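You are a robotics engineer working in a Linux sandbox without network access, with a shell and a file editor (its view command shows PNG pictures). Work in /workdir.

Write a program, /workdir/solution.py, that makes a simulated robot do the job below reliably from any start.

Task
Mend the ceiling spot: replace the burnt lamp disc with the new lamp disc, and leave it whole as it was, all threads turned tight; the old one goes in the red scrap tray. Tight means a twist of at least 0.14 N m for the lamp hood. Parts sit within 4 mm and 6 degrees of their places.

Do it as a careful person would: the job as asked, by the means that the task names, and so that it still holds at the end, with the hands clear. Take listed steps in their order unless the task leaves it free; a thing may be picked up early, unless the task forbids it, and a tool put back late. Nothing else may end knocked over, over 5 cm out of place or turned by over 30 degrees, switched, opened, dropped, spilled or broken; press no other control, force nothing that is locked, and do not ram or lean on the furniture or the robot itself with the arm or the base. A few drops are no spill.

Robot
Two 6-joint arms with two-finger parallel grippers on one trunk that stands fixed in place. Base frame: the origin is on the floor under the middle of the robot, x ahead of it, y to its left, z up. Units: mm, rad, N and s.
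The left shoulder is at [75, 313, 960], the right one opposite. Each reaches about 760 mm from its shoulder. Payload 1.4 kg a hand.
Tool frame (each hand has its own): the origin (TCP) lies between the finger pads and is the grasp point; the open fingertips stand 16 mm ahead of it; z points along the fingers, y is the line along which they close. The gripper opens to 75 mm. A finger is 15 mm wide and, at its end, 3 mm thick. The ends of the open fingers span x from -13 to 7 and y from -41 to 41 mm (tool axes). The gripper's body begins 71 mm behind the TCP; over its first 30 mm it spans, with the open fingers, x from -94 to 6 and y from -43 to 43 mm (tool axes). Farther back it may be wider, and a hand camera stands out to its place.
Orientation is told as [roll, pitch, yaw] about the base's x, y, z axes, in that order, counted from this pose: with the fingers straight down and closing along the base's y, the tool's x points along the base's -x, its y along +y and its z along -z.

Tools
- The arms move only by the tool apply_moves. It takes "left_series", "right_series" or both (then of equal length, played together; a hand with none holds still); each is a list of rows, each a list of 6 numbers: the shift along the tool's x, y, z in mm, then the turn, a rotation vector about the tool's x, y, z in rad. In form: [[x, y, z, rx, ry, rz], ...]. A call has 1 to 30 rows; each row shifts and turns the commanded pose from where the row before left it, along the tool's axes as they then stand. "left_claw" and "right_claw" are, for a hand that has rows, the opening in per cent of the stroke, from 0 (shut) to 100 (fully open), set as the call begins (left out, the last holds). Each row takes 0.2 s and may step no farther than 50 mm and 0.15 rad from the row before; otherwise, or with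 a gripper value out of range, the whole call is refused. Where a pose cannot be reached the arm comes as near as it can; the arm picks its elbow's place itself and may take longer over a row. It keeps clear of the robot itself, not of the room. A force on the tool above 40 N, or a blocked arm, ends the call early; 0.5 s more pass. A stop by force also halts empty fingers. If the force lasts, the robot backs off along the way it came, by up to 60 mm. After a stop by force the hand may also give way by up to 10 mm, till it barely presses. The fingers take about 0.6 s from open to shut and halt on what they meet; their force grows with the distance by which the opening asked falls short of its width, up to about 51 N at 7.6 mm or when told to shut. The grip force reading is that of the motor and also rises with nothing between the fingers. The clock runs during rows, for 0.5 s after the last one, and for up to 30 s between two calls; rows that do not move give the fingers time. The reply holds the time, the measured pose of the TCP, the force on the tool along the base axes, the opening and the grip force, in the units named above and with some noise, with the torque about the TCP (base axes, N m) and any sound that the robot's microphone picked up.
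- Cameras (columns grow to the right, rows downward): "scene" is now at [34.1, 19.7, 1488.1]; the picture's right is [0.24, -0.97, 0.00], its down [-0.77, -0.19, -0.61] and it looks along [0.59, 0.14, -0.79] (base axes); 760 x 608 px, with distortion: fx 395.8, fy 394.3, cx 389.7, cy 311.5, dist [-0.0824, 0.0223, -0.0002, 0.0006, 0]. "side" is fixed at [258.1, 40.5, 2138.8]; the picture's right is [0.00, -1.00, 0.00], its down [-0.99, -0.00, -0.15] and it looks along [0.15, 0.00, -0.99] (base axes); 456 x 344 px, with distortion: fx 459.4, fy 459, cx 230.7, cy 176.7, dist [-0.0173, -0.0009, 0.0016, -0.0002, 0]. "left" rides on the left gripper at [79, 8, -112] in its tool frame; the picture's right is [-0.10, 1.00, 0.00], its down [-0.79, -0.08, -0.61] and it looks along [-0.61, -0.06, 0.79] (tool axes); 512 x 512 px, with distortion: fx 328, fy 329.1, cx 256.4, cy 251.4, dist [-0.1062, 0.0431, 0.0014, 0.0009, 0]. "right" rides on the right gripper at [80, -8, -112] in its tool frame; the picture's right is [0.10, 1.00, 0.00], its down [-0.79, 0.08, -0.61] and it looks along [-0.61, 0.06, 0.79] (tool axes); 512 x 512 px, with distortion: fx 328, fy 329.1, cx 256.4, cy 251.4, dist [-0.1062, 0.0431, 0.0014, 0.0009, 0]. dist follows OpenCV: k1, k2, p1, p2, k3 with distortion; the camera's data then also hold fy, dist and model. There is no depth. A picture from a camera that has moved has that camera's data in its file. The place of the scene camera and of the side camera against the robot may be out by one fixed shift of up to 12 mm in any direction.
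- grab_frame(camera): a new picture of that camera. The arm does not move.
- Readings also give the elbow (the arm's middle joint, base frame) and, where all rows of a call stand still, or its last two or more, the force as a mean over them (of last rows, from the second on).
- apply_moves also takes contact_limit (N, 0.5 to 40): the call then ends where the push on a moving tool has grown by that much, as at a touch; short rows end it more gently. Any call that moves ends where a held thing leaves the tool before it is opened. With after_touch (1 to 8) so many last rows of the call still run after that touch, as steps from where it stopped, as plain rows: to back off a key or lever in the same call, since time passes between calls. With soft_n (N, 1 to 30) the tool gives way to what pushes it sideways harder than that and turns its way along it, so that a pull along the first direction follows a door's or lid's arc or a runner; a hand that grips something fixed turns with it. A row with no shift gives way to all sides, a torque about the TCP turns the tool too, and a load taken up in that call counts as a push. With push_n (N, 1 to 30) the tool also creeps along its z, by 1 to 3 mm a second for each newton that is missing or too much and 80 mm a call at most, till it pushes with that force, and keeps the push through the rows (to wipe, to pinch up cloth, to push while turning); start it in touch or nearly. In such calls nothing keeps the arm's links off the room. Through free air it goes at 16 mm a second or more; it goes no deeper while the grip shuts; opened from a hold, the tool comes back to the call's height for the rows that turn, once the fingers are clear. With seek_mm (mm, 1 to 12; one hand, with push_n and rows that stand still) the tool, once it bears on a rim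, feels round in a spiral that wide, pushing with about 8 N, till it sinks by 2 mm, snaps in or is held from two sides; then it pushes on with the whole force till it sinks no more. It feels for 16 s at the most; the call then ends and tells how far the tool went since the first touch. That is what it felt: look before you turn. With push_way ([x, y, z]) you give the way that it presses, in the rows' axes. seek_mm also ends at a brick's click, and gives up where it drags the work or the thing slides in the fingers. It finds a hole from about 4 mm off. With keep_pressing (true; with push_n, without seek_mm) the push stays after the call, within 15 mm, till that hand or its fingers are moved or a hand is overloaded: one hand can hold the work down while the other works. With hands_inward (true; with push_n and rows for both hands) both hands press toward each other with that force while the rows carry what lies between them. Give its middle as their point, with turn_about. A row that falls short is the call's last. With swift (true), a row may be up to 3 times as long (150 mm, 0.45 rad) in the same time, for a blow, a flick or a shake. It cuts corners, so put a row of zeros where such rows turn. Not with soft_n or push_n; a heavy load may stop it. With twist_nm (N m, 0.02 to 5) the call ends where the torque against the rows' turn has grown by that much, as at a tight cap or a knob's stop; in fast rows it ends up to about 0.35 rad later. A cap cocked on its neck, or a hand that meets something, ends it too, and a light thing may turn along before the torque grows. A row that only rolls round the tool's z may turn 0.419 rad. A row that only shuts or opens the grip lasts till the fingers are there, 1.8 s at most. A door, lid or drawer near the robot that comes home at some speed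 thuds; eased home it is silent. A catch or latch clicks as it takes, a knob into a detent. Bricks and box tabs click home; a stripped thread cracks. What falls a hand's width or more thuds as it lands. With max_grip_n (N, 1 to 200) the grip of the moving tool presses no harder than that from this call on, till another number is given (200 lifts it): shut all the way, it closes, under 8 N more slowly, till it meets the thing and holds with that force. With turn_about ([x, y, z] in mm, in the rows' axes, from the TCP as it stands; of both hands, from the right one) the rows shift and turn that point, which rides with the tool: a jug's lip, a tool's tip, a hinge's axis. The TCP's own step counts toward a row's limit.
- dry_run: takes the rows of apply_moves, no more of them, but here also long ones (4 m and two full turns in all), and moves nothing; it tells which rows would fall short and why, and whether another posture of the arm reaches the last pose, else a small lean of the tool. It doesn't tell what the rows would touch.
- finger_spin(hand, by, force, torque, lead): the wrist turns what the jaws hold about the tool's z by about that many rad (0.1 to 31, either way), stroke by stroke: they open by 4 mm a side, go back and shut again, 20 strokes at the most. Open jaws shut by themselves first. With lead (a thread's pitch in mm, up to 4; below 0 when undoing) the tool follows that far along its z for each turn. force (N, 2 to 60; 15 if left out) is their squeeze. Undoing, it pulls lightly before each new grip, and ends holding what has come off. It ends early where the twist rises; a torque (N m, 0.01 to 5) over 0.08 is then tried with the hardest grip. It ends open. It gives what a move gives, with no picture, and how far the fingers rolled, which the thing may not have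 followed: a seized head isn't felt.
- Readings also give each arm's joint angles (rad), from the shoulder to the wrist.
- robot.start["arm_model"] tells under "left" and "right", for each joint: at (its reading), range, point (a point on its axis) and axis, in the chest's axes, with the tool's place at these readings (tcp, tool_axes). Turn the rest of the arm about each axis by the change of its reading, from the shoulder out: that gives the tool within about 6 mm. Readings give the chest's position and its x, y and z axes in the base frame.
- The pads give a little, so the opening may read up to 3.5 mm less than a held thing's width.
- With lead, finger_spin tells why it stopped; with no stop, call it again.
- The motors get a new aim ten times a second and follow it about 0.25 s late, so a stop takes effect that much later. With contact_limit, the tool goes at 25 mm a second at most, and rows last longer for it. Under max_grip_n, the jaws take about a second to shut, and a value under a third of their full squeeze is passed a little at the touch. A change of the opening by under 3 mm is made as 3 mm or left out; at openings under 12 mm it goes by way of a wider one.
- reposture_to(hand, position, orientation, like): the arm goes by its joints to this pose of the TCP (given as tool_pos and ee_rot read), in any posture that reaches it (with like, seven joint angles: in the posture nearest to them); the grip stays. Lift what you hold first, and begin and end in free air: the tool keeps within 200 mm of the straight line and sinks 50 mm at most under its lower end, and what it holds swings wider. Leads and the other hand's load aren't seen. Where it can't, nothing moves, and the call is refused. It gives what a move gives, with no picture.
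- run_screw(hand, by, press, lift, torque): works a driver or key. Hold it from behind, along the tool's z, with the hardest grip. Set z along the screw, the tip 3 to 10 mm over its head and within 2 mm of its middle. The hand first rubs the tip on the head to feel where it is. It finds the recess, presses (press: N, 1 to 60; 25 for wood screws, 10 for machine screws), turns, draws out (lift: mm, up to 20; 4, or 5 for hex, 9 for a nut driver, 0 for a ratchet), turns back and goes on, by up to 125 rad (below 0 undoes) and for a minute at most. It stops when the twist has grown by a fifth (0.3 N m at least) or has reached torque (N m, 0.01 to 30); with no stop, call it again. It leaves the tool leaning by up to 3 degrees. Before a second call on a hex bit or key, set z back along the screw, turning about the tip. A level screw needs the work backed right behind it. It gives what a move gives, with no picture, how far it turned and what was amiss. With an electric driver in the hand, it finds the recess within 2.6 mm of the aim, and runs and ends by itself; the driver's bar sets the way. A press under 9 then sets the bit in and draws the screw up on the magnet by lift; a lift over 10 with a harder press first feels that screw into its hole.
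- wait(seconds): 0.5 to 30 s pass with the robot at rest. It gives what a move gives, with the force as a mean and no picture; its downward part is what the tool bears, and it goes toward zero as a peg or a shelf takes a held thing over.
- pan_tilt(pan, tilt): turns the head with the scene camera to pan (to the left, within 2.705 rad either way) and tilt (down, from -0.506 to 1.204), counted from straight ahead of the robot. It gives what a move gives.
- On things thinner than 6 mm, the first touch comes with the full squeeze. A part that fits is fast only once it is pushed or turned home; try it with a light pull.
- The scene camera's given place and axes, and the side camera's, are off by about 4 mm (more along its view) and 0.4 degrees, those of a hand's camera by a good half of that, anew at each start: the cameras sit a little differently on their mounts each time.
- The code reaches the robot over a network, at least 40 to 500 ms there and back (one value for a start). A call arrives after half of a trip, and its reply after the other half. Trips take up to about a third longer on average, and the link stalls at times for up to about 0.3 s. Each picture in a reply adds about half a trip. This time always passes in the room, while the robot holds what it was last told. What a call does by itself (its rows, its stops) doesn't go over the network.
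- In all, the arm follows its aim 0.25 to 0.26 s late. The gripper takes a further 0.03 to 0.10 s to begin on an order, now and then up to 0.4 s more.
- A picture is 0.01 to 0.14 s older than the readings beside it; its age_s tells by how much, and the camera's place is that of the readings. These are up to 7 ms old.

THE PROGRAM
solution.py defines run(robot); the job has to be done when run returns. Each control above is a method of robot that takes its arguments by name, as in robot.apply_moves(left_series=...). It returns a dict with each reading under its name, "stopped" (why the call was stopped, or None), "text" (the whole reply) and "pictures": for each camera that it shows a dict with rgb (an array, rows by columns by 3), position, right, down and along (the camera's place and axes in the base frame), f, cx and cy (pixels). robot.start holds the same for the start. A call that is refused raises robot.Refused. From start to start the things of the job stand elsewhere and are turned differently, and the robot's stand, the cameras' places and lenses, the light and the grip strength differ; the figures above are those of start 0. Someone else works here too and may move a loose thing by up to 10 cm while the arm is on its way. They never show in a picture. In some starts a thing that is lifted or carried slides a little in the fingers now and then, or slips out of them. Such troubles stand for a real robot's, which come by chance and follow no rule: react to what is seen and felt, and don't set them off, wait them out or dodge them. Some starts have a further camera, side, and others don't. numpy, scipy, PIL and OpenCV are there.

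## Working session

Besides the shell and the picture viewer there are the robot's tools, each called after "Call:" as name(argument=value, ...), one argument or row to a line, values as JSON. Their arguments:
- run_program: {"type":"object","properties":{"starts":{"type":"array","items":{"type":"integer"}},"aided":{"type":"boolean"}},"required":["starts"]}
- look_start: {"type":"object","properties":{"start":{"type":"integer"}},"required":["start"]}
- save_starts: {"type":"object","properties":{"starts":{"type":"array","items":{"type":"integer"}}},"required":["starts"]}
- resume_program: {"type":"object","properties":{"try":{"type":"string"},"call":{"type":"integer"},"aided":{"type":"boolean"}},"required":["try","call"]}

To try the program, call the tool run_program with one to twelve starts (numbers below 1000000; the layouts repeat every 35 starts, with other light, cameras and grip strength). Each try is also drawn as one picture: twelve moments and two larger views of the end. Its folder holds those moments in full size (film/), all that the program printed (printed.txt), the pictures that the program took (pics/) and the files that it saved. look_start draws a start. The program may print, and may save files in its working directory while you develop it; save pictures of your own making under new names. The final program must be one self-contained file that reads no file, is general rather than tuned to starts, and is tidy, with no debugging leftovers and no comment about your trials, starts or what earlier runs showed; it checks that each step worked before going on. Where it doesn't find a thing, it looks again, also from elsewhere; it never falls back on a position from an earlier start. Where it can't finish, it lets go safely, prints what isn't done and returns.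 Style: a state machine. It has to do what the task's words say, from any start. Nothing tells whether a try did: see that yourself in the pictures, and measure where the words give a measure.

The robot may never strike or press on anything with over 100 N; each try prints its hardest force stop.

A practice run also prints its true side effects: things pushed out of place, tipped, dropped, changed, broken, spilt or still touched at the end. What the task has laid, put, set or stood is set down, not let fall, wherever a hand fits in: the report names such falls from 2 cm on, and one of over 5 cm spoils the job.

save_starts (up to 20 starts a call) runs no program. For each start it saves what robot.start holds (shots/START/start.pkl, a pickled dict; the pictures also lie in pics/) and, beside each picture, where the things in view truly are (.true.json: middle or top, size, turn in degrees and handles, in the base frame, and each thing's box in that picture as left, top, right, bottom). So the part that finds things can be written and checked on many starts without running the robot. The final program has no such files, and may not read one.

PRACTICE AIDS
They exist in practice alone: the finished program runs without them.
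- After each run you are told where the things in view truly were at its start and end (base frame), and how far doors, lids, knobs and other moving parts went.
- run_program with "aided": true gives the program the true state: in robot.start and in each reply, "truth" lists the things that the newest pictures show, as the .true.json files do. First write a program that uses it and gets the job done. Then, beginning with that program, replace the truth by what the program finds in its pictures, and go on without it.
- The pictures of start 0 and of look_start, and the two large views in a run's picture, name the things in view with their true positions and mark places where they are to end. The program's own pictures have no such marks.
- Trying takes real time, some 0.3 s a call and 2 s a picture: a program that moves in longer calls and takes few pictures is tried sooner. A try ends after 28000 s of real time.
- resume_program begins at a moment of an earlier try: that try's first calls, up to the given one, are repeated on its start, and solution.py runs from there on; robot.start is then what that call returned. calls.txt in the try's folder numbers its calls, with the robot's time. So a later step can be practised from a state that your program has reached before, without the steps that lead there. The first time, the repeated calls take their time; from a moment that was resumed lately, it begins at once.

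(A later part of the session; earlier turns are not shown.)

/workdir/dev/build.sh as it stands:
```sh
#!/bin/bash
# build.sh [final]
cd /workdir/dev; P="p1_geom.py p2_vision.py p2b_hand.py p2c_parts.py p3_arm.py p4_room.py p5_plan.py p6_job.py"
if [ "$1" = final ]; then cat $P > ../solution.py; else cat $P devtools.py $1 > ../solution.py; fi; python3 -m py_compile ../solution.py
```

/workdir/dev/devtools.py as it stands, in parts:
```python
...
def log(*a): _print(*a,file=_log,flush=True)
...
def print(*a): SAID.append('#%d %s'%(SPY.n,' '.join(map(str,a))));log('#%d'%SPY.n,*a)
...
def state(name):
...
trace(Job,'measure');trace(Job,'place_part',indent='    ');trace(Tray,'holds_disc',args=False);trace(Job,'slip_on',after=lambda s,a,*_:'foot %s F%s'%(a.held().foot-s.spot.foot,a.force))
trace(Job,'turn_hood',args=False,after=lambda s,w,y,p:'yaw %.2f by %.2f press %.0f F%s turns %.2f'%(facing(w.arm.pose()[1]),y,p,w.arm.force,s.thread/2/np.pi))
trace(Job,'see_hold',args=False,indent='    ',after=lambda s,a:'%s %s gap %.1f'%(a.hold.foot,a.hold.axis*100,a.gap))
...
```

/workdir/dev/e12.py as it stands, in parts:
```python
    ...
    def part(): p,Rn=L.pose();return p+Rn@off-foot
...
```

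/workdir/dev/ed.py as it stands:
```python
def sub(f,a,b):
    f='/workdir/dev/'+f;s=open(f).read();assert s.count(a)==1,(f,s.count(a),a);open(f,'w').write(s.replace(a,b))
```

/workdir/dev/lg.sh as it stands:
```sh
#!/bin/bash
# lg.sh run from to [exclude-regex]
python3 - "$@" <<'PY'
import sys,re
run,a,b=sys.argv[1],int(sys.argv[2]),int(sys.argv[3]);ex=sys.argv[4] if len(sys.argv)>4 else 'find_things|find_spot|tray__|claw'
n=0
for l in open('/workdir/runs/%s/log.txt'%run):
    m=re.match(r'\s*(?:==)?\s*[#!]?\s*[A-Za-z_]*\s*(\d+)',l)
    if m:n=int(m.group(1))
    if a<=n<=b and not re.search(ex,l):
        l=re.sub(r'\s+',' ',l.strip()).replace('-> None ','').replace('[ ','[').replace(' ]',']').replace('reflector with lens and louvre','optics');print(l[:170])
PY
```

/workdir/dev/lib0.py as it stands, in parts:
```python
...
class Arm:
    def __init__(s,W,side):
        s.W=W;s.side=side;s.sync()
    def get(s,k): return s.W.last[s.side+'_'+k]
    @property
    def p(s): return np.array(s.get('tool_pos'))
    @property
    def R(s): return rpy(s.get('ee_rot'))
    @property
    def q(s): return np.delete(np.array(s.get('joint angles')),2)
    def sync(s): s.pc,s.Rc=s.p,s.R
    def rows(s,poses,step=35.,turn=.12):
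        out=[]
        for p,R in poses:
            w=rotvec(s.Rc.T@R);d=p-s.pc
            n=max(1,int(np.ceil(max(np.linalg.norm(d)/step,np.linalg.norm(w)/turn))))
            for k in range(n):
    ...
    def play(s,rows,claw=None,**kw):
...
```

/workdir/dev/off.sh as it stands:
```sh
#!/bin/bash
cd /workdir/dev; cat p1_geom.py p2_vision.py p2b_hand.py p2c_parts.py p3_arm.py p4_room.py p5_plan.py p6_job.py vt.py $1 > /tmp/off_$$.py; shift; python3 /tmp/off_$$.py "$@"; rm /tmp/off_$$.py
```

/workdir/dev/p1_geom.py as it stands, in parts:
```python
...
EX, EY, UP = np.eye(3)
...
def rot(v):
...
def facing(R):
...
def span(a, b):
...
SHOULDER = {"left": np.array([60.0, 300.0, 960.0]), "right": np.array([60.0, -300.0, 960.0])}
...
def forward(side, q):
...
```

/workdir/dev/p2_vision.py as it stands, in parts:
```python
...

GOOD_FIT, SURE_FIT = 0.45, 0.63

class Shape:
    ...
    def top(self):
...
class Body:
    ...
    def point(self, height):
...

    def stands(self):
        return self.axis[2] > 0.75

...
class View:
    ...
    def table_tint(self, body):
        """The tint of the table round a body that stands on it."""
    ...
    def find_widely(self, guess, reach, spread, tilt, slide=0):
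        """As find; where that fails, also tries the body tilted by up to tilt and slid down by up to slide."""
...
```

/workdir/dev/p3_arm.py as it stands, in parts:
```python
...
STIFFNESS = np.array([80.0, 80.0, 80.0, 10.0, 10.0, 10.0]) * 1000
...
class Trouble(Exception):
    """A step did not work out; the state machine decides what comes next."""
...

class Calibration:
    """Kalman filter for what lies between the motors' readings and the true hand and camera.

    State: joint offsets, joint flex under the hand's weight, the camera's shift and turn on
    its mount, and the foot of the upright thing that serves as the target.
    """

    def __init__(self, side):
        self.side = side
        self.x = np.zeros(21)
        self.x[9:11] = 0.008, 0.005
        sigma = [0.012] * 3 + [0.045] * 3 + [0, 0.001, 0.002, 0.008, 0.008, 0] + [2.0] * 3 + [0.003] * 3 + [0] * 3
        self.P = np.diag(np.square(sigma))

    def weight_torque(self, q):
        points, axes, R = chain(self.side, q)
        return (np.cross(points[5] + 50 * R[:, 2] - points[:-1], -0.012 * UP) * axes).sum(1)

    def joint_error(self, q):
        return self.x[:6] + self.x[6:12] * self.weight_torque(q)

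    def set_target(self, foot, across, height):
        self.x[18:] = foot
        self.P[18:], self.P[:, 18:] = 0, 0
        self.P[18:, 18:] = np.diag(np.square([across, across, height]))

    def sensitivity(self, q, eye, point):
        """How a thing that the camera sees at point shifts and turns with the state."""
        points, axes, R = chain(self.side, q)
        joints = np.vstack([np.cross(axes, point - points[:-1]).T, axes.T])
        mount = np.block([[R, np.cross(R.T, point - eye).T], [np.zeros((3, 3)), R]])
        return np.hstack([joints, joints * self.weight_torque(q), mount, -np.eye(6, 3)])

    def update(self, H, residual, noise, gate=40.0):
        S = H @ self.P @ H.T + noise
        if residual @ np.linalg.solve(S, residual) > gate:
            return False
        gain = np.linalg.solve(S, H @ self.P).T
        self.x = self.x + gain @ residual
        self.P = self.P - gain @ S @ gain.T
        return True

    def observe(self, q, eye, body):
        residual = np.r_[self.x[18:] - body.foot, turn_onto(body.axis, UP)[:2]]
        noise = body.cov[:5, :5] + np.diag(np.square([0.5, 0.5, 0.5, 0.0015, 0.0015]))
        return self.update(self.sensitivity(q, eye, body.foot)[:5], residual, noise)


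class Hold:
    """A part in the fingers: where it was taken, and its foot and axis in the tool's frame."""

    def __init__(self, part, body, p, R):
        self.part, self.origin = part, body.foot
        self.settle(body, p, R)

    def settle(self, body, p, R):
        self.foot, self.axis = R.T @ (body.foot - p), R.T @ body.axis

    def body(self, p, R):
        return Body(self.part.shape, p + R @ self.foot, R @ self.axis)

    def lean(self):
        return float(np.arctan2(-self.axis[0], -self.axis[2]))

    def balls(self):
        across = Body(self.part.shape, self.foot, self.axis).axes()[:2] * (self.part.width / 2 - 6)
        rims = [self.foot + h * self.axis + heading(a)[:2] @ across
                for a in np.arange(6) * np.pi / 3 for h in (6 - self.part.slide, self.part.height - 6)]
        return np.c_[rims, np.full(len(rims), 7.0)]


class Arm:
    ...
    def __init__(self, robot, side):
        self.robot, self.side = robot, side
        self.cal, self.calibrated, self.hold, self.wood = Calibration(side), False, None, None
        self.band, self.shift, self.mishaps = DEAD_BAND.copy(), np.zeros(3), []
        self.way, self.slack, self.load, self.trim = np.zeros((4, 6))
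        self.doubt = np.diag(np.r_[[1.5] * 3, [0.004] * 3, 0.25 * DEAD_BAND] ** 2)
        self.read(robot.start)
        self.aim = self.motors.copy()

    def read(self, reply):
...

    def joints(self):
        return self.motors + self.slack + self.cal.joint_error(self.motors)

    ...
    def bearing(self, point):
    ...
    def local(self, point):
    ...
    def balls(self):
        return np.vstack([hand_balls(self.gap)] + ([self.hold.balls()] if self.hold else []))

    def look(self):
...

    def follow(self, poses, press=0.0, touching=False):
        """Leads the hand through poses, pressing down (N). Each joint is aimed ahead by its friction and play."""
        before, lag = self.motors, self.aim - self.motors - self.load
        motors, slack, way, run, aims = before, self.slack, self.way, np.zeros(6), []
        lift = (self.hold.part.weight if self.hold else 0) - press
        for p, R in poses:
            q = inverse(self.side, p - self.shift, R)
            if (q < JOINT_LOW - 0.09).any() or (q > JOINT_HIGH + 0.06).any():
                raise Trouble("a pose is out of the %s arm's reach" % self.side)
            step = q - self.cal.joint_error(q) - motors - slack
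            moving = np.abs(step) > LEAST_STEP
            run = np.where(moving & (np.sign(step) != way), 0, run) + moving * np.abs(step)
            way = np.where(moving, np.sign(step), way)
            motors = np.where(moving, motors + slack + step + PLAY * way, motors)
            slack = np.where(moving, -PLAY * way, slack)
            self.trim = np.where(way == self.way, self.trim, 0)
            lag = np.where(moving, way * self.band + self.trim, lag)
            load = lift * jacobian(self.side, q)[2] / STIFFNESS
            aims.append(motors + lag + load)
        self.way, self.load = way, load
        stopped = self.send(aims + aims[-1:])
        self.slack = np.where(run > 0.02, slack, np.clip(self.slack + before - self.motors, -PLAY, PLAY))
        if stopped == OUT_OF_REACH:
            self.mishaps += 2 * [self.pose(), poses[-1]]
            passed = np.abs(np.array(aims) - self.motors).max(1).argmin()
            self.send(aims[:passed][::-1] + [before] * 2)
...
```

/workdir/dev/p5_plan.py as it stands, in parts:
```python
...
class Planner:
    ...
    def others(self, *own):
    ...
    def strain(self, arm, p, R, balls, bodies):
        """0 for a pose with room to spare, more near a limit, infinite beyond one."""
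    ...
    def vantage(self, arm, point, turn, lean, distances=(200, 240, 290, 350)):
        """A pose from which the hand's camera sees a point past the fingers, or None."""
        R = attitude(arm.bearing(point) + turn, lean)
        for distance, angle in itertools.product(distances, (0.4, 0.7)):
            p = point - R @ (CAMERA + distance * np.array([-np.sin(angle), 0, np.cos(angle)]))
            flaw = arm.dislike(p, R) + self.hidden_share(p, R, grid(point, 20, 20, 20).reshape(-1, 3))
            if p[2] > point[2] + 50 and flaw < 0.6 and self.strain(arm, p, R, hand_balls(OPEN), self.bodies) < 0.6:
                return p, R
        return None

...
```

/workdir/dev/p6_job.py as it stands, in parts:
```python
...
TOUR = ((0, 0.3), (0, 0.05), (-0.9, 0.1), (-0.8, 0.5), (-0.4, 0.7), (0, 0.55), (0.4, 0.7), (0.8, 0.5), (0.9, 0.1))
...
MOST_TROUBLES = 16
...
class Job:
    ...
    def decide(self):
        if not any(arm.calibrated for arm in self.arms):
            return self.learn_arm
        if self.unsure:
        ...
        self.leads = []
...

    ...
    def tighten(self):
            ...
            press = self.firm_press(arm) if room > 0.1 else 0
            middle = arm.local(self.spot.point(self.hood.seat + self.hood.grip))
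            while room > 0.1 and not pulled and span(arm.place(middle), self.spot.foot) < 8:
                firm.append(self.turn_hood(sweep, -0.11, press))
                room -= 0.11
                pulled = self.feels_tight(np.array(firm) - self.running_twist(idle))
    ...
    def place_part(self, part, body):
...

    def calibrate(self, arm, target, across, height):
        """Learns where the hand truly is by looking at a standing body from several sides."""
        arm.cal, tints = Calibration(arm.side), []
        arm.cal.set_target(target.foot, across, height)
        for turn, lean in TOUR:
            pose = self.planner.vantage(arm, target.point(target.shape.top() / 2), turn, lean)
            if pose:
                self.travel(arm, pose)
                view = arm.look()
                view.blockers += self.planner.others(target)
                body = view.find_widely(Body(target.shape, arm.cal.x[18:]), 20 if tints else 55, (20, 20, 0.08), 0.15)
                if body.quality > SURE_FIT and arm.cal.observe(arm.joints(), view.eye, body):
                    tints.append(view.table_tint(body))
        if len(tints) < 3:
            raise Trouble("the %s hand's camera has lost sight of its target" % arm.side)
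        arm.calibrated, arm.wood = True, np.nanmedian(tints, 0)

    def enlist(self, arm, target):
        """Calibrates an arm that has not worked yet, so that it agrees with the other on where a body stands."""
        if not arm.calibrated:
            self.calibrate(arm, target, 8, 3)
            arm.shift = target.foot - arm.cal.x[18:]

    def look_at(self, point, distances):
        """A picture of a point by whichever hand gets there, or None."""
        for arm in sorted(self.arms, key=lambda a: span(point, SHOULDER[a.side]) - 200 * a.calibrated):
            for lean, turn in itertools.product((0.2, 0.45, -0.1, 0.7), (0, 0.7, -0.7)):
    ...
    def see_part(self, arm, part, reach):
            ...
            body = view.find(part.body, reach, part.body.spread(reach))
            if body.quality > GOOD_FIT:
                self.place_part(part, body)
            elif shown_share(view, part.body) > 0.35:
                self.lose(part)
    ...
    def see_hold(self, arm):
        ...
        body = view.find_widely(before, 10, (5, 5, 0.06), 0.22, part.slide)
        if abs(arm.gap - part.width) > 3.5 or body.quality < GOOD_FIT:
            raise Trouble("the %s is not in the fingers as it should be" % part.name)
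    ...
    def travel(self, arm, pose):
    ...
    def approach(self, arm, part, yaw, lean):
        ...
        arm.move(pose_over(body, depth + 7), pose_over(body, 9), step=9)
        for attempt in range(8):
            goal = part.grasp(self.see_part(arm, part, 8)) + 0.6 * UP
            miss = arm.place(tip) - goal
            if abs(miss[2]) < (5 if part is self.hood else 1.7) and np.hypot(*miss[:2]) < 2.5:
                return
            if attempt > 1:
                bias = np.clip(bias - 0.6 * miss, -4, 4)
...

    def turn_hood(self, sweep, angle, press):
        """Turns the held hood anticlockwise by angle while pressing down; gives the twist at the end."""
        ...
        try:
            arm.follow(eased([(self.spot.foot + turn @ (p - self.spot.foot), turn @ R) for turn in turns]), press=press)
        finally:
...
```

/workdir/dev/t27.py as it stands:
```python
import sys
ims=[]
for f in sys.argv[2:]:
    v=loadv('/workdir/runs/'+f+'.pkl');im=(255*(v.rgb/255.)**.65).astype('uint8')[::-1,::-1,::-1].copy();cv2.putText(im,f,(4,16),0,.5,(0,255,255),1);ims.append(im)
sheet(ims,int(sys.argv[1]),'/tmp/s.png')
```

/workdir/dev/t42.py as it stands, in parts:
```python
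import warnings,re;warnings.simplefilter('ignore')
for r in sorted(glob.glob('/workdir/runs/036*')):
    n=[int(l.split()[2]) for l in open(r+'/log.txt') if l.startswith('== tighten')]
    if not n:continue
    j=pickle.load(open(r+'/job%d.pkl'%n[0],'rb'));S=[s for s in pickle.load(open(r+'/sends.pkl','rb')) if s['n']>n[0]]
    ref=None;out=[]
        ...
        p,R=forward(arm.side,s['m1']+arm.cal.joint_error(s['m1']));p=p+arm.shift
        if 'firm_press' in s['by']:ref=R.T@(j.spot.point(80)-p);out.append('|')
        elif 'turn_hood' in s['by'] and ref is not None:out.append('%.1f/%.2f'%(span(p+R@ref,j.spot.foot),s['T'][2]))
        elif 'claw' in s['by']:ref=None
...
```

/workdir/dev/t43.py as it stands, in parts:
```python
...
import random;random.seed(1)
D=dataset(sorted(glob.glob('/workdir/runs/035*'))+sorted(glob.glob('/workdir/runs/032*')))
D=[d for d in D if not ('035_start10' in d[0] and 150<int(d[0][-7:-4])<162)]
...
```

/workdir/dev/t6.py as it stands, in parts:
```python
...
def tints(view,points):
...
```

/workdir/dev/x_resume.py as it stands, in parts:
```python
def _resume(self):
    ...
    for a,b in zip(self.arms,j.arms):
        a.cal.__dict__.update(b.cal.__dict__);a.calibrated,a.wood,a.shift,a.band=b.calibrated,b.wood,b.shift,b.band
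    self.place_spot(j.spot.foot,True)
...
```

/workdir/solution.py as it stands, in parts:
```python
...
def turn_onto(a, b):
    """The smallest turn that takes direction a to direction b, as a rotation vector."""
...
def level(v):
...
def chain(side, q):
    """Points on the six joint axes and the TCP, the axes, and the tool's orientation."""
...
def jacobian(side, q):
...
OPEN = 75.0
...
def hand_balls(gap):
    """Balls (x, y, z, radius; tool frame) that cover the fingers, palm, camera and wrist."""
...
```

```bash
cd /workdir/dev; ./lg.sh 036_start33 0 70 'claw|tray__|place_part|measure|find_' | head -60; ./lg.sh 036_start24 185 216 'claw|tray__|place_part|measure|find_' | head -40
```

```text
== survey 0 t=0
T 4 base 379 48 769 y-18 t0 | new disc 317 148 749 y-134 t0 | louvre 379 48 841 y-18 t0 | hood 379 48 817 y-18 t0 | red scrap tray 474 -78 744 y-45 t0 | scrap tray 474 -7
search 4 ( [430. 60. 740.] 430 ) -> B[385.8 56.6 739.7] ax[-0.1 -0.2] q0.84 e57
search 4 ( [430. 60. 740.] 430 ) -> B[323.4 157.2 740.1] ax[-0. -0.] q0.59 e10
== learn_arm 4 t=6
sweep 4 (hood base[386. 57. 780.]) -> (0.50 left 0.26 -0.64 -1.94 0.66)
find 6 calibrate r55 B[387.6 28.7 738.5] ax[-1.8 -0.5] q0.64 e81 d [1.8 -27.9 -1.5]
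find 8 calibrate r20 B[379.9 34.7 746.1] ax[-3.5 4.] q0.70 e96 d [-3.6 2. 7.]
find 10 calibrate r20 B[384.8 35.7 745.] ax[-3.9 3.2] q0.70 e103 d [1.3 3. 5.9]
find 12 calibrate r20 B[382.3 37.8 748.8] ax[-4. 3.4] q0.83 e179 d [-1.2 5.1 9.7]
find 14 calibrate r20 B[378.2 36.5 751.5] ax[-3.8 3.6] q0.90 e217 d [-5.3 3.8 12.4]
find 16 calibrate r20 B[378.1 36.4 751.4] ax[-3.5 4.] q0.80 e155 d [-5.5 3.7 12.3]
find 18 calibrate r20 B[374.3 34.9 751.] ax[-2.8 4.6] q0.82 e174 d [-9.3 2.3 11.9]
find 20 calibrate r20 B[376.8 32.8 746.7] ax[-1.6 4.6] q0.68 e108 d [-6.8 0.1 7.5]
find 22 calibrate r20 B[378.4 34.1 746.3] ax[-1.6 2.2] q0.55 e52 d [-5.2 1.5 7.1]
calibrate 22 TROUBLE the left hand's camera has lost sight of its target
#22 Trouble in learn_arm: the left hand's camera has lost sight of its target
== recover 22 t=40
== put_aside 24 t=44
== survey 24 t=44
== learn_arm 27 t=48
sweep 27 (hood base[386. 56. 780.]) -> (0.50 left 0.26 -0.64 -1.94 0.66)
find 29 calibrate r55 B[388.1 28.4 739.1] ax[-2.1 -0.6] q0.66 e91 d [1.9 -28. -0.9]
find 31 calibrate r20 B[379.5 34.3 745.8] ax[-3.3 4.2] q0.66 e85 d [-3.9 2.1 6.6]
find 33 calibrate r20 B[384.2 35.8 746.9] ax[-3.5 3.9] q0.73 e115 d [0.8 3.6 7.6]
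find 35 calibrate r20 B[381.5 37.5 748.2] ax[-3.7 3.5] q0.83 e178 d [-1.8 5.2 8.9]
find 37 calibrate r20 B[377.9 36.8 751.5] ax[-3.6 3.8] q0.90 e218 d [-5.5 4.5 12.2]
find 39 calibrate r20 B[377.9 36.7 750.9] ax[-3.3 4.1] q0.81 e157 d [-5.5 4.5 11.6]
T 41 base 380 48 769 y-18 t0 | hood 380 48 817 y-18 t0
find 41 calibrate r20 B[374.2 33.6 752.] ax[-2.8 5.] q0.84 e178 d [-9.1 1.4 12.7]
T 43 louvre 380 48 841 y-18 t0 | hood 380 47 817 y-18 t0
find 43 calibrate r20 B[375.7 30.9 745.8] ax[-1.3 4.7] q0.68 e107 d [-7.7 -1.3 6.5]
T 45 base 371 34 785 y-20 t25 | louvre 352 7 849 y-20 t25 | hood 360 17 829 y-20 t25
find 45 calibrate r20 B[380.3 30.1 734.6] ax[-1.7 -0.9] q0.33 e-26 d [-3.1 -2.2 -4.7]
calibrate 45 TROUBLE the left hand's camera has lost sight of its target
#45 Trouble in learn_arm: the left hand's camera has lost sight of its target
== recover 45 t=82
== put_aside 48 t=88
== survey 48 t=88
T 51 base 383 48 769 y-17 t0 | louvre 385 49 841 y-14 t0 | hood 383 48 817 y-17 t0
== learn_arm 51 t=93
sweep 51 (hood base[390. 57. 780.]) -> (0.50 left 0.26 -0.64 -1.94 0.66)
find 53 calibrate r55 B[388.2 32.1 747.2] ax[0.8 0.1] q0.54 e50 d [-1.3 -24.8 7.2]
find 55 calibrate r55 B[386.9 32.4 743.7] ax[-1.6 4.] q0.51 e36 d [-2.6 -24.5 3.7]
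find 57 calibrate r20 B[376.8 49.3 741.3] ax[-0.7 -0.] q0.76 e122 d [5.3 -0.5 1.3]
T 59 carton 834 141 805 y-55 t0
find 59 calibrate r20 B[369.4 45.2 741.9] ax[1.6 0.4] q0.81 e162 d [-3.5 -1.8 1.1]
find 61 calibrate r20 B[371.8 45.7 744.8] ax[-0.2 0.3] q0.88 e198 d [-0.3 -1.3 0.8]
T 63 base 384 48 769 y-16 t0 | louvre 386 49 841 y-14 t0 | hood 384 48 817 y-16 t0
find 63 calibrate r20 B[373.1 45.7 746.3] ax[-0.1 -0.2] q0.78 e153 d [1.6 -0.2 0.6]
find 65 calibrate r20 B[370.8 47.1 744.9] ax[0.5 -0.4] q0.83 e183 d [-1.6 -0.2 -0.9]
T 67 louvre 386 48 841 y-14 t0
find 67 calibrate r20 B[372. 45.1 746.8] ax[-0.2 0.3] q0.76 e150 d [0.9 -1. 1.6]
T 69 louvre 386 49 841 y-14 t0
find 69 calibrate r20 B[373.1 45.3 745.5] ax[0.1 0.5] q0.85 e125 d [2.5 -0.9 1.]
calibrate 69 (left B[389.6 56.9 740.] ax[0. 0.] q0.00 e0 12 4) [5. 9. 5. 58. -0. -13. 0. -1. 1. 2. 13. 0.] [-3.12 -0.71 -1.01] [370.84 46.08 743.2] band [5. 23. 18. 11. 9
== survey 69 t=130
== survey 187 t=383
== put_on 190 t=389
carry 190 (refle+lens+louvr table[440. 13. 742.] base[465. 130. 806.]) -> (0.00 left 0.26 -0.65 0.26 -0.40 base[465. 130. 806.])
find 192 see_part r22 B[439.7 13.3 745.7] ax[-0. 0.] q0.67 e64 d [-0.1 0.5 3.4]
find 194 see_part r8 B[438.3 11.6 745.2] ax[-0. 0.3] q0.68 e84 d [-1.4 -1.7 2.9]
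glide 195 approach z10.8 miss r1.9 t0.7 z1.9
find 196 see_part r8 B[438.9 12.2 745.3] ax[-0.2 0.4] q0.65 e78 d [0.6 0.6 3.]
glide 197 approach z10.9 miss r-0.5 t-0.2 z-2.2
find 198 see_part r8 B[438.8 12.2 744.9] ax[-0.2 0.3] q0.62 e69 d [-0.1 -0.1 2.6]
glide 200 approach z11.6 miss r-2.4 t-0.7 z-4.3
find 201 see_part r8 B[438.6 11.9 745.2] ax[-0. 0.4] q0.61 e64 d [-0.1 -0.4 2.9]
glide 203 approach z14.1 miss r2.0 t0.1 z2.4
find 204 see_part r8 B[438.5 11.7 745.3] ax[-0. 0.3] q0.65 e76 d [-0.1 -0.2 3.]
glide 205 approach z10.7 miss r-2.8 t0.4 z-3.2
find 206 see_part r8 B[438.3 11.9 743.9] ax[0. 0.2] q0.66 e80 d [-0.3 0.1 1.6]
glide 208 approach z10.5 miss r-2.7 t-0.0 z-1.8
find 209 see_part r8 B[438.5 11.7 745.] ax[-0.1 0.3] q0.66 e81 d [0.2 -0.2 2.7]
glide 211 approach z12.8 miss r-2.8 t0.4 z-0.3
find 212 see_part r8 B[438.5 12.1 745.1] ax[-0.1 0.3] q0.66 e78 d [0. 0.3 2.8]
glide 213 approach z11.8 miss r-0.2 t0.2 z0.7
#213 Trouble in put_on: the fingers do not settle round the reflector with lens with louvre
== recover 213 t=421
== put_aside 216 t=428
== survey 216 t=428
```

```bash
cd /workdir/dev; cat > t44.py <<'E'
import warnings,re;warnings.simplefilter('ignore')
for r in sorted(glob.glob('/workdir/runs/036*')+glob.glob('/workdir/runs/035*')):
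    n=[int(l.split()[2]) for l in open(r+'/log.txt') if l.startswith('== tighten')]
    if not n:continue
    j=pickle.load(open(r+'/job%d.pkl'%n[0],'rb'));S=[s for s in pickle.load(open(r+'/sends.pkl','rb')) if s['n']>n[0]]
    ref=None;G=[]
    for s in S:
        arm=j.arms[s['side']=='right']
        p,R=forward(arm.side,s['m1']+arm.cal.joint_error(s['m1']));p=p+arm.shift
        if 'firm_press' in s['by']:ref=R.T@(j.spot.point(80)-p);G.append([]);R0=R
        elif 'turn_hood' in s['by'] and ref is not None:
            M=s['T']*1000+np.cross(p-j.spot.foot,s['F']);b=arm.bearing(j.spot.foot);B=rot(UP*b)
            cop=np.array([-M[1],M[0],0])/s['F'][2]
            G[-1].append((span(p+R@ref,j.spot.foot),s['T'][2],cop@B,s['F']@B,facing(R)-b,(p+R@ref-j.spot.foot)@B,(R@R0.T@UP)@B*100,s['T']@B))
        elif 'claw' in s['by']:ref=None
    g=G[1][-1];g0=G[1][2]
    print(r[14:],'out %.0f'%span(j.spot.foot,SHOULDER[arm.side]),'turn %.1f'%g[4],'drift',g[5][:2].round(),'tw %.2f'%g[1],'cop',g0[2][:2].round(),g[2][:2].round(),'F',g[3].round(),'T',g[7][:2],'tilt',g[6][:2].round(1))
E
./off.sh t44.py
```

```text
035_start10 out 510 turn 0.4 drift [-5.  1.] tw 0.42 cop [-31.   4.] [ 2. 17.] F [-1. -1. 23.] T [ 0.26 -0.25] tilt [-7.7 -2.1]
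035_start12 out 329 turn 0.1 drift [-4. -1.] tw 0.51 cop [-42.  21.] [-8. 11.] F [-1. -2. 24.] T [0.13 0.02] tilt [-12.1   1.5]
035_start13 out 437 turn 0.5 drift [-1.  2.] tw 0.47 cop [-3. -9.] [-8. 12.] F [ 0. -2. 23.] T [0.16 0.06] tilt [-4.8 -0.7]
035_start14 out 405 turn 0.2 drift [-2.  2.] tw 0.46 cop [-26.  17.] [-5. 18.] F [-0. -2. 23.] T [ 0.22 -0.03] tilt [-9.8  0.4]
035_start15 out 484 turn 0.5 drift [-4.  1.] tw 0.45 cop [-22.  14.] [-19.  17.] F [ 1. -2. 22.] T [0.25 0.13] tilt [-5.3 -0.6]
035_start16 out 386 turn 0.6 drift [-6.  1.] tw 0.33 cop [-18.  17.] [-25.  29.] F [ 1. -3. 24.] T [0.41 0.29] tilt [-5.5 -0.1]
035_start17 out 494 turn 0.4 drift [-7. -0.] tw 0.35 cop [-38.  13.] [-15.  20.] F [ 1. -1. 22.] T [ 0.3  -0.06] tilt [-8.2 -3. ]
035_start18 out 520 turn 0.5 drift [-3.  2.] tw 0.29 cop [-25.   6.] [-13.   5.] F [ 1. -1. 24.] T [ 0.07 -0.05] tilt [-4.4 -2.5]
035_start19 out 496 turn 0.6 drift [-2.  4.] tw 0.32 cop [ 4. -3.] [-6.  6.] F [ 1. -1. 23.] T [ 0.12 -0.04] tilt [-4.3 -1.6]
035_start20 out 479 turn -0.0 drift [-24.  -8.] tw 0.27 cop [-56.  18.] [-46.  14.] F [ 2. -2. 23.] T [0.28 0.21] tilt [-4.5  2.2]
035_start30 out 495 turn 0.6 drift [-3.  3.] tw 0.30 cop [-6.  1.] [9. 4.] F [-1. -1. 23.] T [ 0.11 -0.35] tilt [-3.9 -3.3]
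036_start11 out 334 turn 0.4 drift [-8. -0.] tw 0.27 cop [-39.  20.] [-29.  30.] F [ 1. -3. 24.] T [0.53 0.26] tilt [-7.3 -0. ]
036_start21 out 377 turn 0.5 drift [-10.  -3.] tw 0.23 cop [-48.  19.] [-31.  40.] F [ 1. -3. 22.] T [0.67 0.3 ] tilt [-3.4  0.6]
036_start22 out 304 turn 0.7 drift [-7. -2.] tw 0.17 cop [-49.  24.] [-30.  40.] F [ 1. -3. 22.] T [0.66 0.37] tilt [-3.2  0.2]
036_start23 out 517 turn 0.2 drift [-3. -3.] tw 0.27 cop [-10.  -2.] [-13.   3.] F [ 1. -0. 22.] T [ 0.08 -0.11] tilt [-9.6 -1.2]
036_start24 out 440 turn 0.5 drift [-4.  1.] tw 0.30 cop [-6. -5.] [-20.  18.] F [ 2. -2. 23.] T [0.23 0.16] tilt [-6.3 -1. ]
036_start26 out 415 turn 0.6 drift [-6. -0.] tw 0.31 cop [-46.  29.] [-35.  21.] F [ 3. -2. 24.] T [0.3  0.31] tilt [-3.6 -0.4]
036_start27 out 335 turn 0.5 drift [-11.  -2.] tw 0.24 cop [-39.  28.] [-37.  42.] F [ 2. -4. 21.] T [0.57 0.25] tilt [-6.2  0.7]
036_start28 out 424 turn 0.3 drift [-4.  1.] tw 0.31 cop [-39.  27.] [-10.  20.] F [ 1. -2. 21.] T [ 0.24 -0.09] tilt [-10.3  -0.6]
036_start29 out 359 turn 0.4 drift [-4.  0.] tw 0.27 cop [-31.   3.] [-24.  29.] F [ 1. -3. 22.] T [0.41 0.23] tilt [-5.8 -0.1]
036_start31 out 454 turn 0.5 drift [-6. -1.] tw 0.20 cop [-15.  -7.] [-37.  35.] F [ 2. -3. 23.] T [0.59 0.46] tilt [-4.7 -0.8]
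036_start33 out 466 turn 0.5 drift [-5.  4.] tw 0.47 cop [-36.   7.] [-3. 22.] F [-0. -2. 23.] T [ 0.25 -0.05] tilt [-2.4 -1.5]
036_start34 out 305 turn 0.6 drift [-11.  -3.] tw 0.21 cop [-46.  23.] [-50.  43.] F [ 3. -4. 23.] T [0.62 0.58] tilt [-6.6  1.1]
```

```bash
cd /workdir/dev; grep -n "set_target\|\.update(\|cal\.P\|cal\.x" p*.py; ./lg.sh 036_start34 205 400 'claw|tray__|place_part|measure|find|glide|see_hold' | head -90
```

```text
p3_arm.py:44:    def set_target(self, foot, across, height):
p3_arm.py:68:        return self.update(self.sensitivity(q, eye, body.foot)[:5], residual, noise)
p3_arm.py:175:        view.eye = p + R @ (self.read_R.T @ (view.eye - self.read_p) + self.cal.x[12:15])
p3_arm.py:176:        view.axes = view.axes @ (R @ rot(self.cal.x[15:18]) @ self.read_R.T).T
p6_job.py:90:        self.table = arm.cal.x[20]
p6_job.py:91:        self.place_spot(arm.cal.x[18:], close=True)
p6_job.py:413:        arm.cal.set_target(target.foot, across, height)
p6_job.py:420:                body = view.find_widely(Body(target.shape, arm.cal.x[18:]), 20 if tints else 55, (20, 20, 0.08), 0.15)
p6_job.py:431:            arm.shift = target.foot - arm.cal.x[18:]
== put_on 207 t=423
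carry 207 (refle+lens+louvr table[498. 82. 743.] base[324. 147. 807.]) -> (0.00 left 0.26 -0.46 0.26 -0.53 base[324. 147. 807.])
T 215 reflector 502 89 752 y-38 t0 | frosted lens 502 89 767 y-37 t0 | louvre 502 89 777 y-36 t0
== recover 217 t=442
== put_aside 219 t=445
== survey 219 t=445
T 222 reflector 504 87 752 y-44 t0 | frosted lens 505 86 766 y-55 t0 | louvre 521 91 783 y-32 t12
== inspect 222 t=450
== survey 224 t=455
== search 227 t=466
small_things 227 () -> ([104. -528. 742.53] [144. 540. 742.53] [532. 88. 742.53] [684. 656. 742.53] [884. 96. 742.53])
search 229 ( [532. 88. 742.53] 170 ) -> B[513.3 77.7 743.4] ax[-0.1 0.] q0.54 e23
search 229 ( [532. 88. 742.53] 170 ) -> B[500.6 83.9 744.2] ax[-0.1 0.] q0.72 e60
search 229 ( [532. 88. 742.53] 170 ) -> B[500.6 83.8 744.] ax[0. -0.1] q0.48 e17
search 229 ( [532. 88. 742.53] 170 ) -> B[522.2 74.2 742.9] ax[-0. 0.] q0.52 e17
search 229 ( [532. 88. 742.53] 170 ) -> B[521.8 74.1 743.] ax[-0. 0.] q0.36 e-6
search 229 ( [532. 88. 742.53] 170 ) -> B[525.7 62.3 743.5] ax[-0. 0.] q0.36 e-5
search 231 ( [400. 60. 742.53] 170 ) -> B[495.1 202.4 742.6] ax[-0. 0.] q0.37 e-3
search 233 ( [550. 210. 742.53] 170 ) -> B[484.8 170.1 742.5] ax[0. 0.] q0.13 e-28
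search 235 ( [400. 210. 742.53] 170 ) -> B[475.1 214. 744.] ax[0. -0.] q0.22 e-20
search 238 ( [550. -90. 742.53] 170 ) -> B[667.6 48.8 742.5] ax[-0. 0.] q0.32 e-5
search 240 ( [400. -90. 742.53] 170 ) -> B[341.9 -131.1 742.1] ax[0. -0.] q0.23 e-26
search 243 ( [250. 60. 742.53] 170 ) -> B[277.3 -115.1 742.6] ax[-0. 0.] q0.37 e-2
search 245 ( [250. 210. 742.53] 170 ) -> B[372.7 276.3 742.] ax[-0. 0.] q0.32 e-8
search 247 ( [400. 360. 742.53] 170 ) -> B[346.8 342. 743.4] ax[0. -0.] q0.31 e-14
search 250 ( [250. -90. 742.53] 170 ) -> B[215.7 -28.1 742.6] ax[-0. 0.] q0.25 e-15
search 252 ( [550. -240. 742.53] 170 ) -> B[476.5 -320. 742.4] ax[-0. -0.] q0.25 e-20
search 254 ( [400. -240. 742.53] 170 ) -> B[525.2 -214.8 744.] ax[0. 0.] q0.25 e-15
search 257 ( [250. 360. 742.53] 170 ) -> B[367.7 288.8 743.4] ax[0. 0.] q0.26 e-17
carry 257 (hood table[364. 24. 743.] None) -> (0.35 right 0.26 0.82 0.26 0.58 table[388. -84. 743.])
T 268 hood 389 -81 822 y39 t1
#273 Trouble in search: not found: louvre
== recover 273 t=570
== put_aside 279 t=580
== survey 279 t=580
T 283 hood 387 -82 776 y38 t0
== inspect 283 t=588
== survey 285 t=592
== search 288 t=604
small_things 288 () -> ([108. -528. 742.53] [144. 540. 742.53] [884. 96. 742.53])
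search 290 ( [363.59 24.37 742.53] 170 ) -> B[233.4 -66.1 743.9] ax[0. -0.] q0.34 e-7
search 292 ( [485.66 91.96 742.53] 170 ) -> B[553.1 65. 741.4] ax[0. -0.] q0.55 e10
== put_on 293 t=618
carry 293 (refle+lens table[502. 82. 743.] base[324. 148. 807.]) -> (0.01 left 0.26 -0.46 0.26 -0.52 base[324. 148. 807.])
T 301 reflector 505 87 752 y-45 t0 | frosted lens 505 87 767 y-57 t0 | louvre 515 81 783 y-36 t0
T 304 reflector 329 149 853 y-48 t0 | frosted lens 329 149 868 y-60 t0 | louvre 339 143 884 y-39 t0
T 306 reflector 329 158 839 y-49 t0 | frosted lens 330 157 854 y-60 t0 | louvre 340 150 870 y-40 t0
T 308 reflector 329 155 831 y-49 t1 | frosted lens 329 155 846 y-61 t1 | louvre 339 148 862 y-40 t1
T 310 reflector 327 151 826 y-50 t1 | frosted lens 327 150 840 y-62 t1 | louvre 337 143 857 y-41 t1
T 312 new disc 326 151 801 y-71 t1 | reflector 327 150 816 y-50 t1 | frosted lens 327 150 831 y-62 t1 | louvre 337 143 847 y-41 t1
slip_on 312 (left (0 0)) -> True foot [-0.47 0.12 65.33] F[-0.2 0.3 4.]
T 315 new disc 327 151 801 y-71 t0 | reflector 327 150 816 y-50 t0 | frosted lens 327 150 830 y-62 t0 | louvre 337 143 847 y-41 t0
== survey 315 t=651
search 318 ( [430. 60. 742.53] 430 ) -> B[372.4 280.9 742.6] ax[-0. 0.] q0.36 e-2
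search 320 ( [430. 60. 742.53] 430 ) -> B[371.3 287.2 742.5] ax[-0. 0.] q0.41 e1
search 322 ( [430. 60. 742.53] 430 ) -> B[385.8 157.8 742.4] ax[-0. -0.] q0.58 e6
== put_on 322 t=662
carry 322 (louvr table[386. 158. 743.] base[324. 147. 836.]) -> (0.46 left 0.10 -0.21 0.10 -0.53 base[324. 147. 836.])
#324 Trouble in put_on: the louvre is not where it was
== recover 324 t=668
== put_aside 327 t=675
== survey 327 t=675
== inspect 330 t=680
== survey 332 t=685
== take_off 335 t=695
carry 335 (louvr base[324. 147. 836.] None) -> (0.33 left 0.26 -0.72 0.26 -0.78 table[340. 24. 743.])
T 343 louvre 339 145 847 y-41 t0
T 346 louvre 328 151 863 y-41 t0
T 349 louvre 346 28 766 y-44 t0
== survey 353 t=725
T 356 louvre 344 30 748 y-44 t0
== inspect 356 t=731
== survey 358 t=736
== put_on 361 t=744
carry 361 (louvr table[340. 25. 743.] base[323. 147. 836.]) -> (0.02 left 0.26 -0.78 0.26 -0.73 base[323. 147. 836.])
#363 Trouble in put_on: the louvre is not where it was
== recover 363 t=750
== put_aside 366 t=757
== survey 366 t=757
== inspect 369 t=762
== survey 371 t=767
== search 374 t=777
small_things 374 () -> ([108. -528. 742.53] [144. 540. 742.53] [344. 24. 742.53] [672. 656. 742.53] [776. -360. 742.53] [884. 96. 742.53])
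search 376 ( [344. 24. 742.53] 170 ) -> B[341. 25.5 744.6] ax[-0. 0.1] q0.76 e48
== put_on 377 t=788
carry 377 (louvr table[341. 25. 743.] base[324. 148. 836.]) -> (0.14 right 0.40 0.86 0.40 1.04 base[324. 148. 836.])
T 388 louvre 324 152 864 y-34 t0
T 390 louvre 323 153 865 y-34 t0
T 392 louvre 326 151 862 y-35 t0
T 394 louvre 328 151 853 y-35 t0
```

```bash
cd /workdir/dev; ./lg.sh 036_start34 361 363 'zzz' | head; ./off.sh t27.py 3 036_start34/v363 036_start34/v229 036_start34/v376
```

```text
find 361 find_spot r22 B[323.4 146.9 742.3] ax[-0. -0.2] q0.76 e60 d [-0.1 0.4 -0.2]
find 361 find_again r10 B[381.6 -86.7 742.4] ax[-0. -0.] q0.95 e44 d [0.1 -0.4 -0.1]
place_part 361 (hood B[381.6 -86.7 742.4] ax[-0. -0.] q0.95 e44) -> None
find 361 find_again r10 B[339.5 25.3 742.5] ax[0. -0.] q0.93 e30 d [0.1 -0.4 0.]
place_part 361 (louvr B[339.5 25.3 742.5] ax[0. -0.] q0.93 e30) -> None
tray__init__ 361 B[544.1 -155.3 742.5] ax[0. 0.] q1.00 e0 yaw -45
== put_on 361 t=744
carry 361 (louvr table[340. 25. 743.] base[323. 147. 836.]) -> (0.02 left 0.26 -0.78 0.26 -0.73 base[323. 147. 836.])
find 363 see_part r22 B[341. 24.8 744.3] ax[-0. 0.1] q0.43 e6 d [1.5 -0.5 1.8]
#363 Trouble in put_on: the louvre is not where it was
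```

View /tmp/s.png

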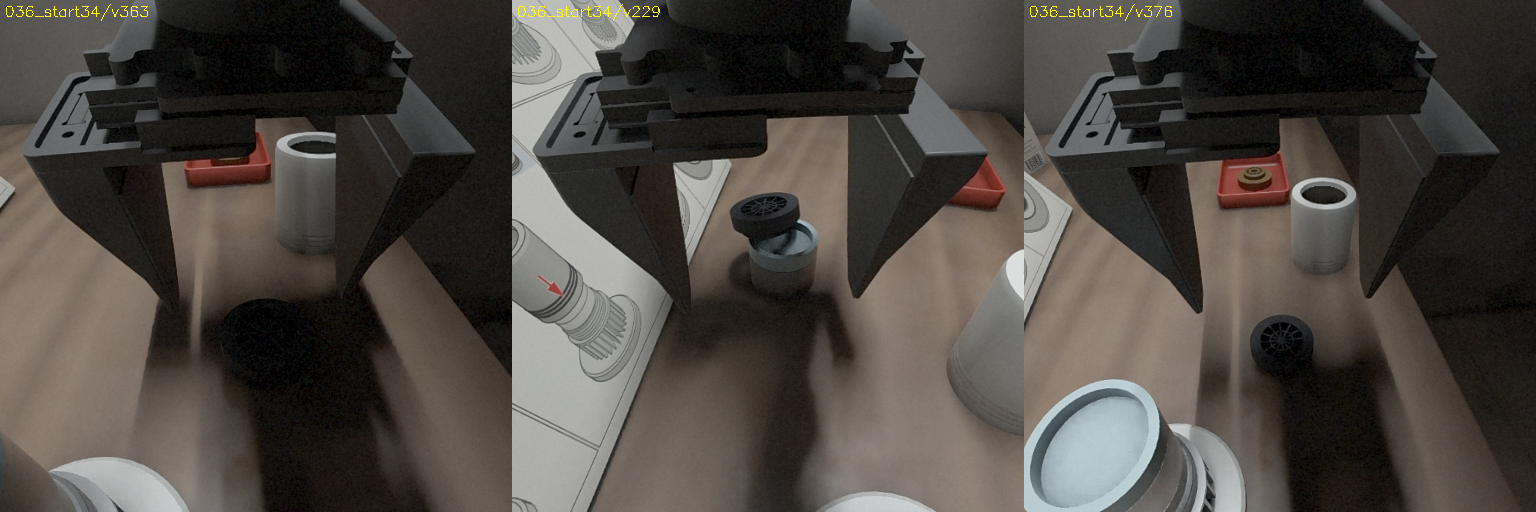

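```bash
cd /workdir/dev; python3 - <<'E'
from ed import sub
s=open('p3_arm.py').read()
a=s.index('class Calibration:');b=s.index('class Hold:')
s=s[:a]+'''class Calibration:
    """Estimates what lies between the motors' readings and the true hand and camera.

    State: joint offsets, joint flex under the hand's weight, the camera's shift and turn on
    its mount, and the foot of the upright thing that serves as the target.
    """

    def __init__(self, side, foot=np.zeros(3), across=0.0, height=0.0):
        self.side, self.sightings, self.agreeing = side, [], 0
        self.x = self.first_guess = np.r_[np.zeros(9), 0.008, 0.005, np.zeros(7), foot]
        self.sigma = np.r_[[0.012] * 3, [0.045] * 3, 0, 0.001, 0.002, 0.008, 0.008, 0,
                           [2.0] * 3, [0.003] * 3, across, across, height]

    def weight_torque(self, q):
        points, axes, R = chain(self.side, q)
        return (np.cross(points[5] + 50 * R[:, 2] - points[:-1], -0.012 * UP) * axes).sum(1)

    def joint_error(self, q):
        return self.x[:6] + self.x[6:12] * self.weight_torque(q)

    def sensitivity(self, q, eye, point):
        """How a thing that the camera sees at point shifts and turns with the state."""
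        points, axes, R = chain(self.side, q)
        joints = np.vstack([np.cross(axes, point - points[:-1]).T, axes.T])
        mount = np.block([[R, np.cross(R.T, point - eye).T], [np.zeros((3, 3)), R]])
        return np.hstack([joints, joints * self.weight_torque(q), mount, -np.eye(6, 3)])

    def observe(self, q, eye, body, shift):
        """Adds a sighting, and filters them all anew, the best fits first, without those that disagree."""
        H = self.sensitivity(q, eye - shift, body.foot - shift)[:5]
        miss = np.r_[self.x[18:] + shift - body.foot, turn_onto(body.axis, UP)[:2]]
        noise = body.cov[:5, :5] + np.diag(np.square([0.5, 0.5, 0.5, 0.0015, 0.0015]))
        self.sightings.append((body.quality, H, miss + H @ self.x, noise))
        self.x, P, self.agreeing = self.first_guess, np.diag(self.sigma**2), 0
        for _, H, measured, noise in sorted(self.sightings, key=lambda sighting: -sighting[0]):
            residual, S = measured - H @ self.x, H @ P @ H.T + noise
            if residual @ np.linalg.solve(S, residual) < 40:
                gain = np.linalg.solve(S, H @ P).T
                self.x, P, self.agreeing = self.x + gain @ residual, P - gain @ S @ gain.T, self.agreeing + 1


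'''+s[b:]
open('p3_arm.py','w').write(s)
sub('p3_arm.py','''        self.cal, self.calibrated, self.hold, self.wood = Calibration(side), False, None, None''','''        self.cal, self.hold, self.wood = Calibration(side), None, None''')
sub('p3_arm.py','''    def joints(self):''','''    @property
    def calibrated(self):
        return self.cal.agreeing > 2

    def joints(self):''')
sub('p3_arm.py','''        return np.vstack([hand_balls(self.gap)] + ([self.hold.balls()] if self.hold else []))''','''        """Balls round the hand and its load; wider ones while it is not known where the hand truly is."""
        hand = hand_balls(self.gap) + [0, 0, 0, 0 if self.calibrated else 14]
        return np.vstack([hand] + ([self.hold.balls()] if self.hold else []))''')
sub('p5_plan.py','''self.strain(arm, p, R, hand_balls(OPEN), self.bodies) < 0.6''','''self.strain(arm, p, R, arm.balls(), self.bodies) < 0.6''')
s=open('p6_job.py').read()
a=s.index('    def calibrate(self');b=s.index('    def look_at(')
s=s[:a]+'''    def calibrate(self, arm, target, across, height):
        """Learns where the hand truly is by looking at a standing body from several sides.

        The arm is shifted so that it agrees with what is known of where that body stands.
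        """
        arm.cal, arm.shift, tints = Calibration(arm.side, target.foot, across, height), np.zeros(3), []
        for turn, lean in TOUR:
            pose = self.planner.vantage(arm, target.point(target.shape.top() / 2), turn, lean)
            if pose:
                self.travel(arm, pose)
                view = arm.look()
                view.blockers += self.planner.others(target)
                body = view.find_widely(target, 20 if arm.cal.agreeing > 1 else 55, (20, 20, 0.08), 0.15)
                if body.quality > SURE_FIT:
                    arm.cal.observe(arm.joints(), view.eye, body, arm.shift)
                    arm.shift = target.foot - arm.cal.x[18:]
                    tints.append(view.table_tint(body))
        if not arm.calibrated:
            raise Trouble("the %s hand's camera has lost sight of its target" % arm.side)
        arm.wood = np.nanmedian(tints, 0)

    def enlist(self, arm, target):
        if arm.wood is None:
            self.calibrate(arm, target, 8, 3)

'''+s[b:]
open('p6_job.py','w').write(s)
sub('p6_job.py','''        self.table = arm.cal.x[20]
''','''        self.table, arm.shift = arm.cal.x[20], np.zeros(3)
''')
sub('p6_job.py','''        if not any(arm.calibrated for arm in self.arms):''','''        if all(arm.wood is None for arm in self.arms):''')
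# approach
sub('p6_job.py','''            if abs(miss[2]) < (5 if part is self.hood else 1.7) and np.hypot(*miss[:2]) < 2.5:
                return
''','''            leeway = 1 + 0.12 * attempt
            if -1.7 < miss[2] < 1.7 * leeway or part is self.hood and abs(miss[2]) < 5:
                if np.hypot(*miss[:2]) < 2.5 * leeway:
                    return
''')
sub('p6_job.py','for attempt in range(8):','for attempt in range(9):')
# confirm
sub('p2_vision.py','''    def stands(self):''','''    def confirms(self, guess):
        """Whether this fit can be trusted; a faint one can where it agrees with what was expected."""
        return self.quality > (FAINT_FIT if span(self.foot, guess.foot) < 3 else GOOD_FIT)

    def stands(self):''')
sub('p2_vision.py','GOOD_FIT, SURE_FIT = 0.45, 0.63','FAINT_FIT, GOOD_FIT, SURE_FIT = 0.35, 0.45, 0.63')
sub('p6_job.py','''            if body.quality > GOOD_FIT:
                self.place_part(part, body)
            elif shown''','''            if body.confirms(part.body):
                self.place_part(part, body)
            elif shown''')
sub('p6_job.py','''> 3.5 or body.quality < GOOD_FIT:''','''> 3.5 or not body.confirms(before):''')
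# wrench
sub('p3_arm.py','''    def follow(self, poses, press=0.0, touching=False):
        """Leads the hand through poses, pressing down (N). Each joint is aimed ahead by its friction and play."""
''','''    def follow(self, poses, press=0.0, touching=False, lean_on=np.zeros(6)):
        """Leads the hand through poses; each joint is aimed ahead by its friction and play.

        press: a downward force (N). lean_on: a further force and torque (N, N mm).
        """
''')
sub('p3_arm.py','''        lift = (self.hold.part.weight if self.hold else 0) - press
''','''        wrench = lean_on + np.eye(6)[2] * ((self.hold.part.weight if self.hold else 0) - press)
''')
sub('p3_arm.py','''            load = lift * jacobian(self.side, q)[2] / STIFFNESS''','''            load = wrench @ jacobian(self.side, q) / STIFFNESS''')
sub('p6_job.py','''            middle = arm.local(self.spot.point(self.hood.seat + self.hood.grip))
''','''            middle, balance = arm.local(self.spot.point(self.hood.seat + self.hood.grip)), np.zeros(6)
''')
sub('p6_job.py','''                firm.append(self.turn_hood(sweep, -0.11, press))
''','''                firm.append(self.turn_hood(sweep, -0.11, press, balance))
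                balance += 0.6 * np.r_[level(arm.force), 1000 * level(arm.torque)]
''')
sub('p6_job.py','''    def turn_hood(self, sweep, angle, press):''','''    def turn_hood(self, sweep, angle, press, balance=np.zeros(6)):''')
sub('p6_job.py','''for turn in turns]), press=press)''','''for turn in turns]), press,
                       lean_on=balance)''')
sub('devtools.py',"after=lambda s,w,y,p:'yaw %.2f by %.2f press %.0f F%s turns %.2f'%(facing(w.arm.pose()[1]),y,p,w.arm.force,","after=lambda s,w,y,p,*_:'yaw %.2f by %.2f press %.0f F%s T%s turns %.2f'%(facing(w.arm.pose()[1]),y,p,w.arm.force,w.arm.torque[:2],")
sub('x_resume.py',"a.cal.__dict__.update(b.cal.__dict__);a.calibrated,a.wood,a.shift,a.band=b.calibrated,b.wood,b.shift,b.band","a.cal.x=b.cal.x;a.cal.agreeing=9*(b.wood is not None);a.wood,a.shift,a.band=b.wood,b.shift,b.band")
E
grep "== tighten" ../runs/036_start{22,34,27}/log.txt; ./build.sh x_resume.py; n=$(grep -m1 "== tighten" ../runs/036_start22/log.txt | awk '{print $3}'); echo "RESUME='/workdir/runs/036_start22/job$n.pkl';MOST_TROUBLES=5" >> ../solution.py; echo $n
```

```text
../runs/036_start22/log.txt:== tighten 254 t=453
../runs/036_start22/log.txt:== tighten 345 t=643
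../runs/036_start34/log.txt:== tighten 437 t=880
../runs/036_start27/log.txt:== tighten 242 t=514
254
```

```bash
cd /workdir/dev; python3 - <<'E'
from ed import sub
sub('p3_arm.py','''        self.cal, self.hold, self.wood = Calibration(side), None, None''','''        self.cal, self.calibrated, self.hold, self.wood = Calibration(side), False, None, None''')
sub('p3_arm.py','''    @property
    def calibrated(self):
        return self.cal.agreeing > 2

''','')
sub('p3_arm.py','0 if self.calibrated else 14','0 if self.cal.agreeing > 2 else 14')
sub('p6_job.py','''        if not arm.calibrated:
            raise Trouble("the %s hand's camera has lost sight of its target" % arm.side)
        arm.wood = np.nanmedian(tints, 0)''','''        if arm.cal.agreeing < 3:
            raise Trouble("the %s hand's camera has lost sight of its target" % arm.side)
        arm.calibrated, arm.wood = True, np.nanmedian(tints, 0)''')
sub('p6_job.py','''        if arm.wood is None:''','''        if not arm.calibrated:''')
sub('p6_job.py','''        if all(arm.wood is None for arm in self.arms):''','''        if not any(arm.calibrated for arm in self.arms):''')
sub('x_resume.py',"a.cal.agreeing=9*(b.wood is not None);a.wood,a.shift,a.band=b.wood,","a.cal.agreeing=9*b.calibrated;a.calibrated,a.wood,a.shift,a.band=b.calibrated,b.wood,")
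E
cat > rs.sh <<'E'
#!/bin/bash
# rs.sh RUN N [extra]
cd /workdir/dev; ./build.sh "x_resume.py $3"; echo "RESUME='/workdir/runs/$1/job$2.pkl';MOST_TROUBLES=${MT:-6}" >> ../solution.py
E
chmod +x rs.sh; ./rs.sh 036_start22 254
```

```text
(no output)
```

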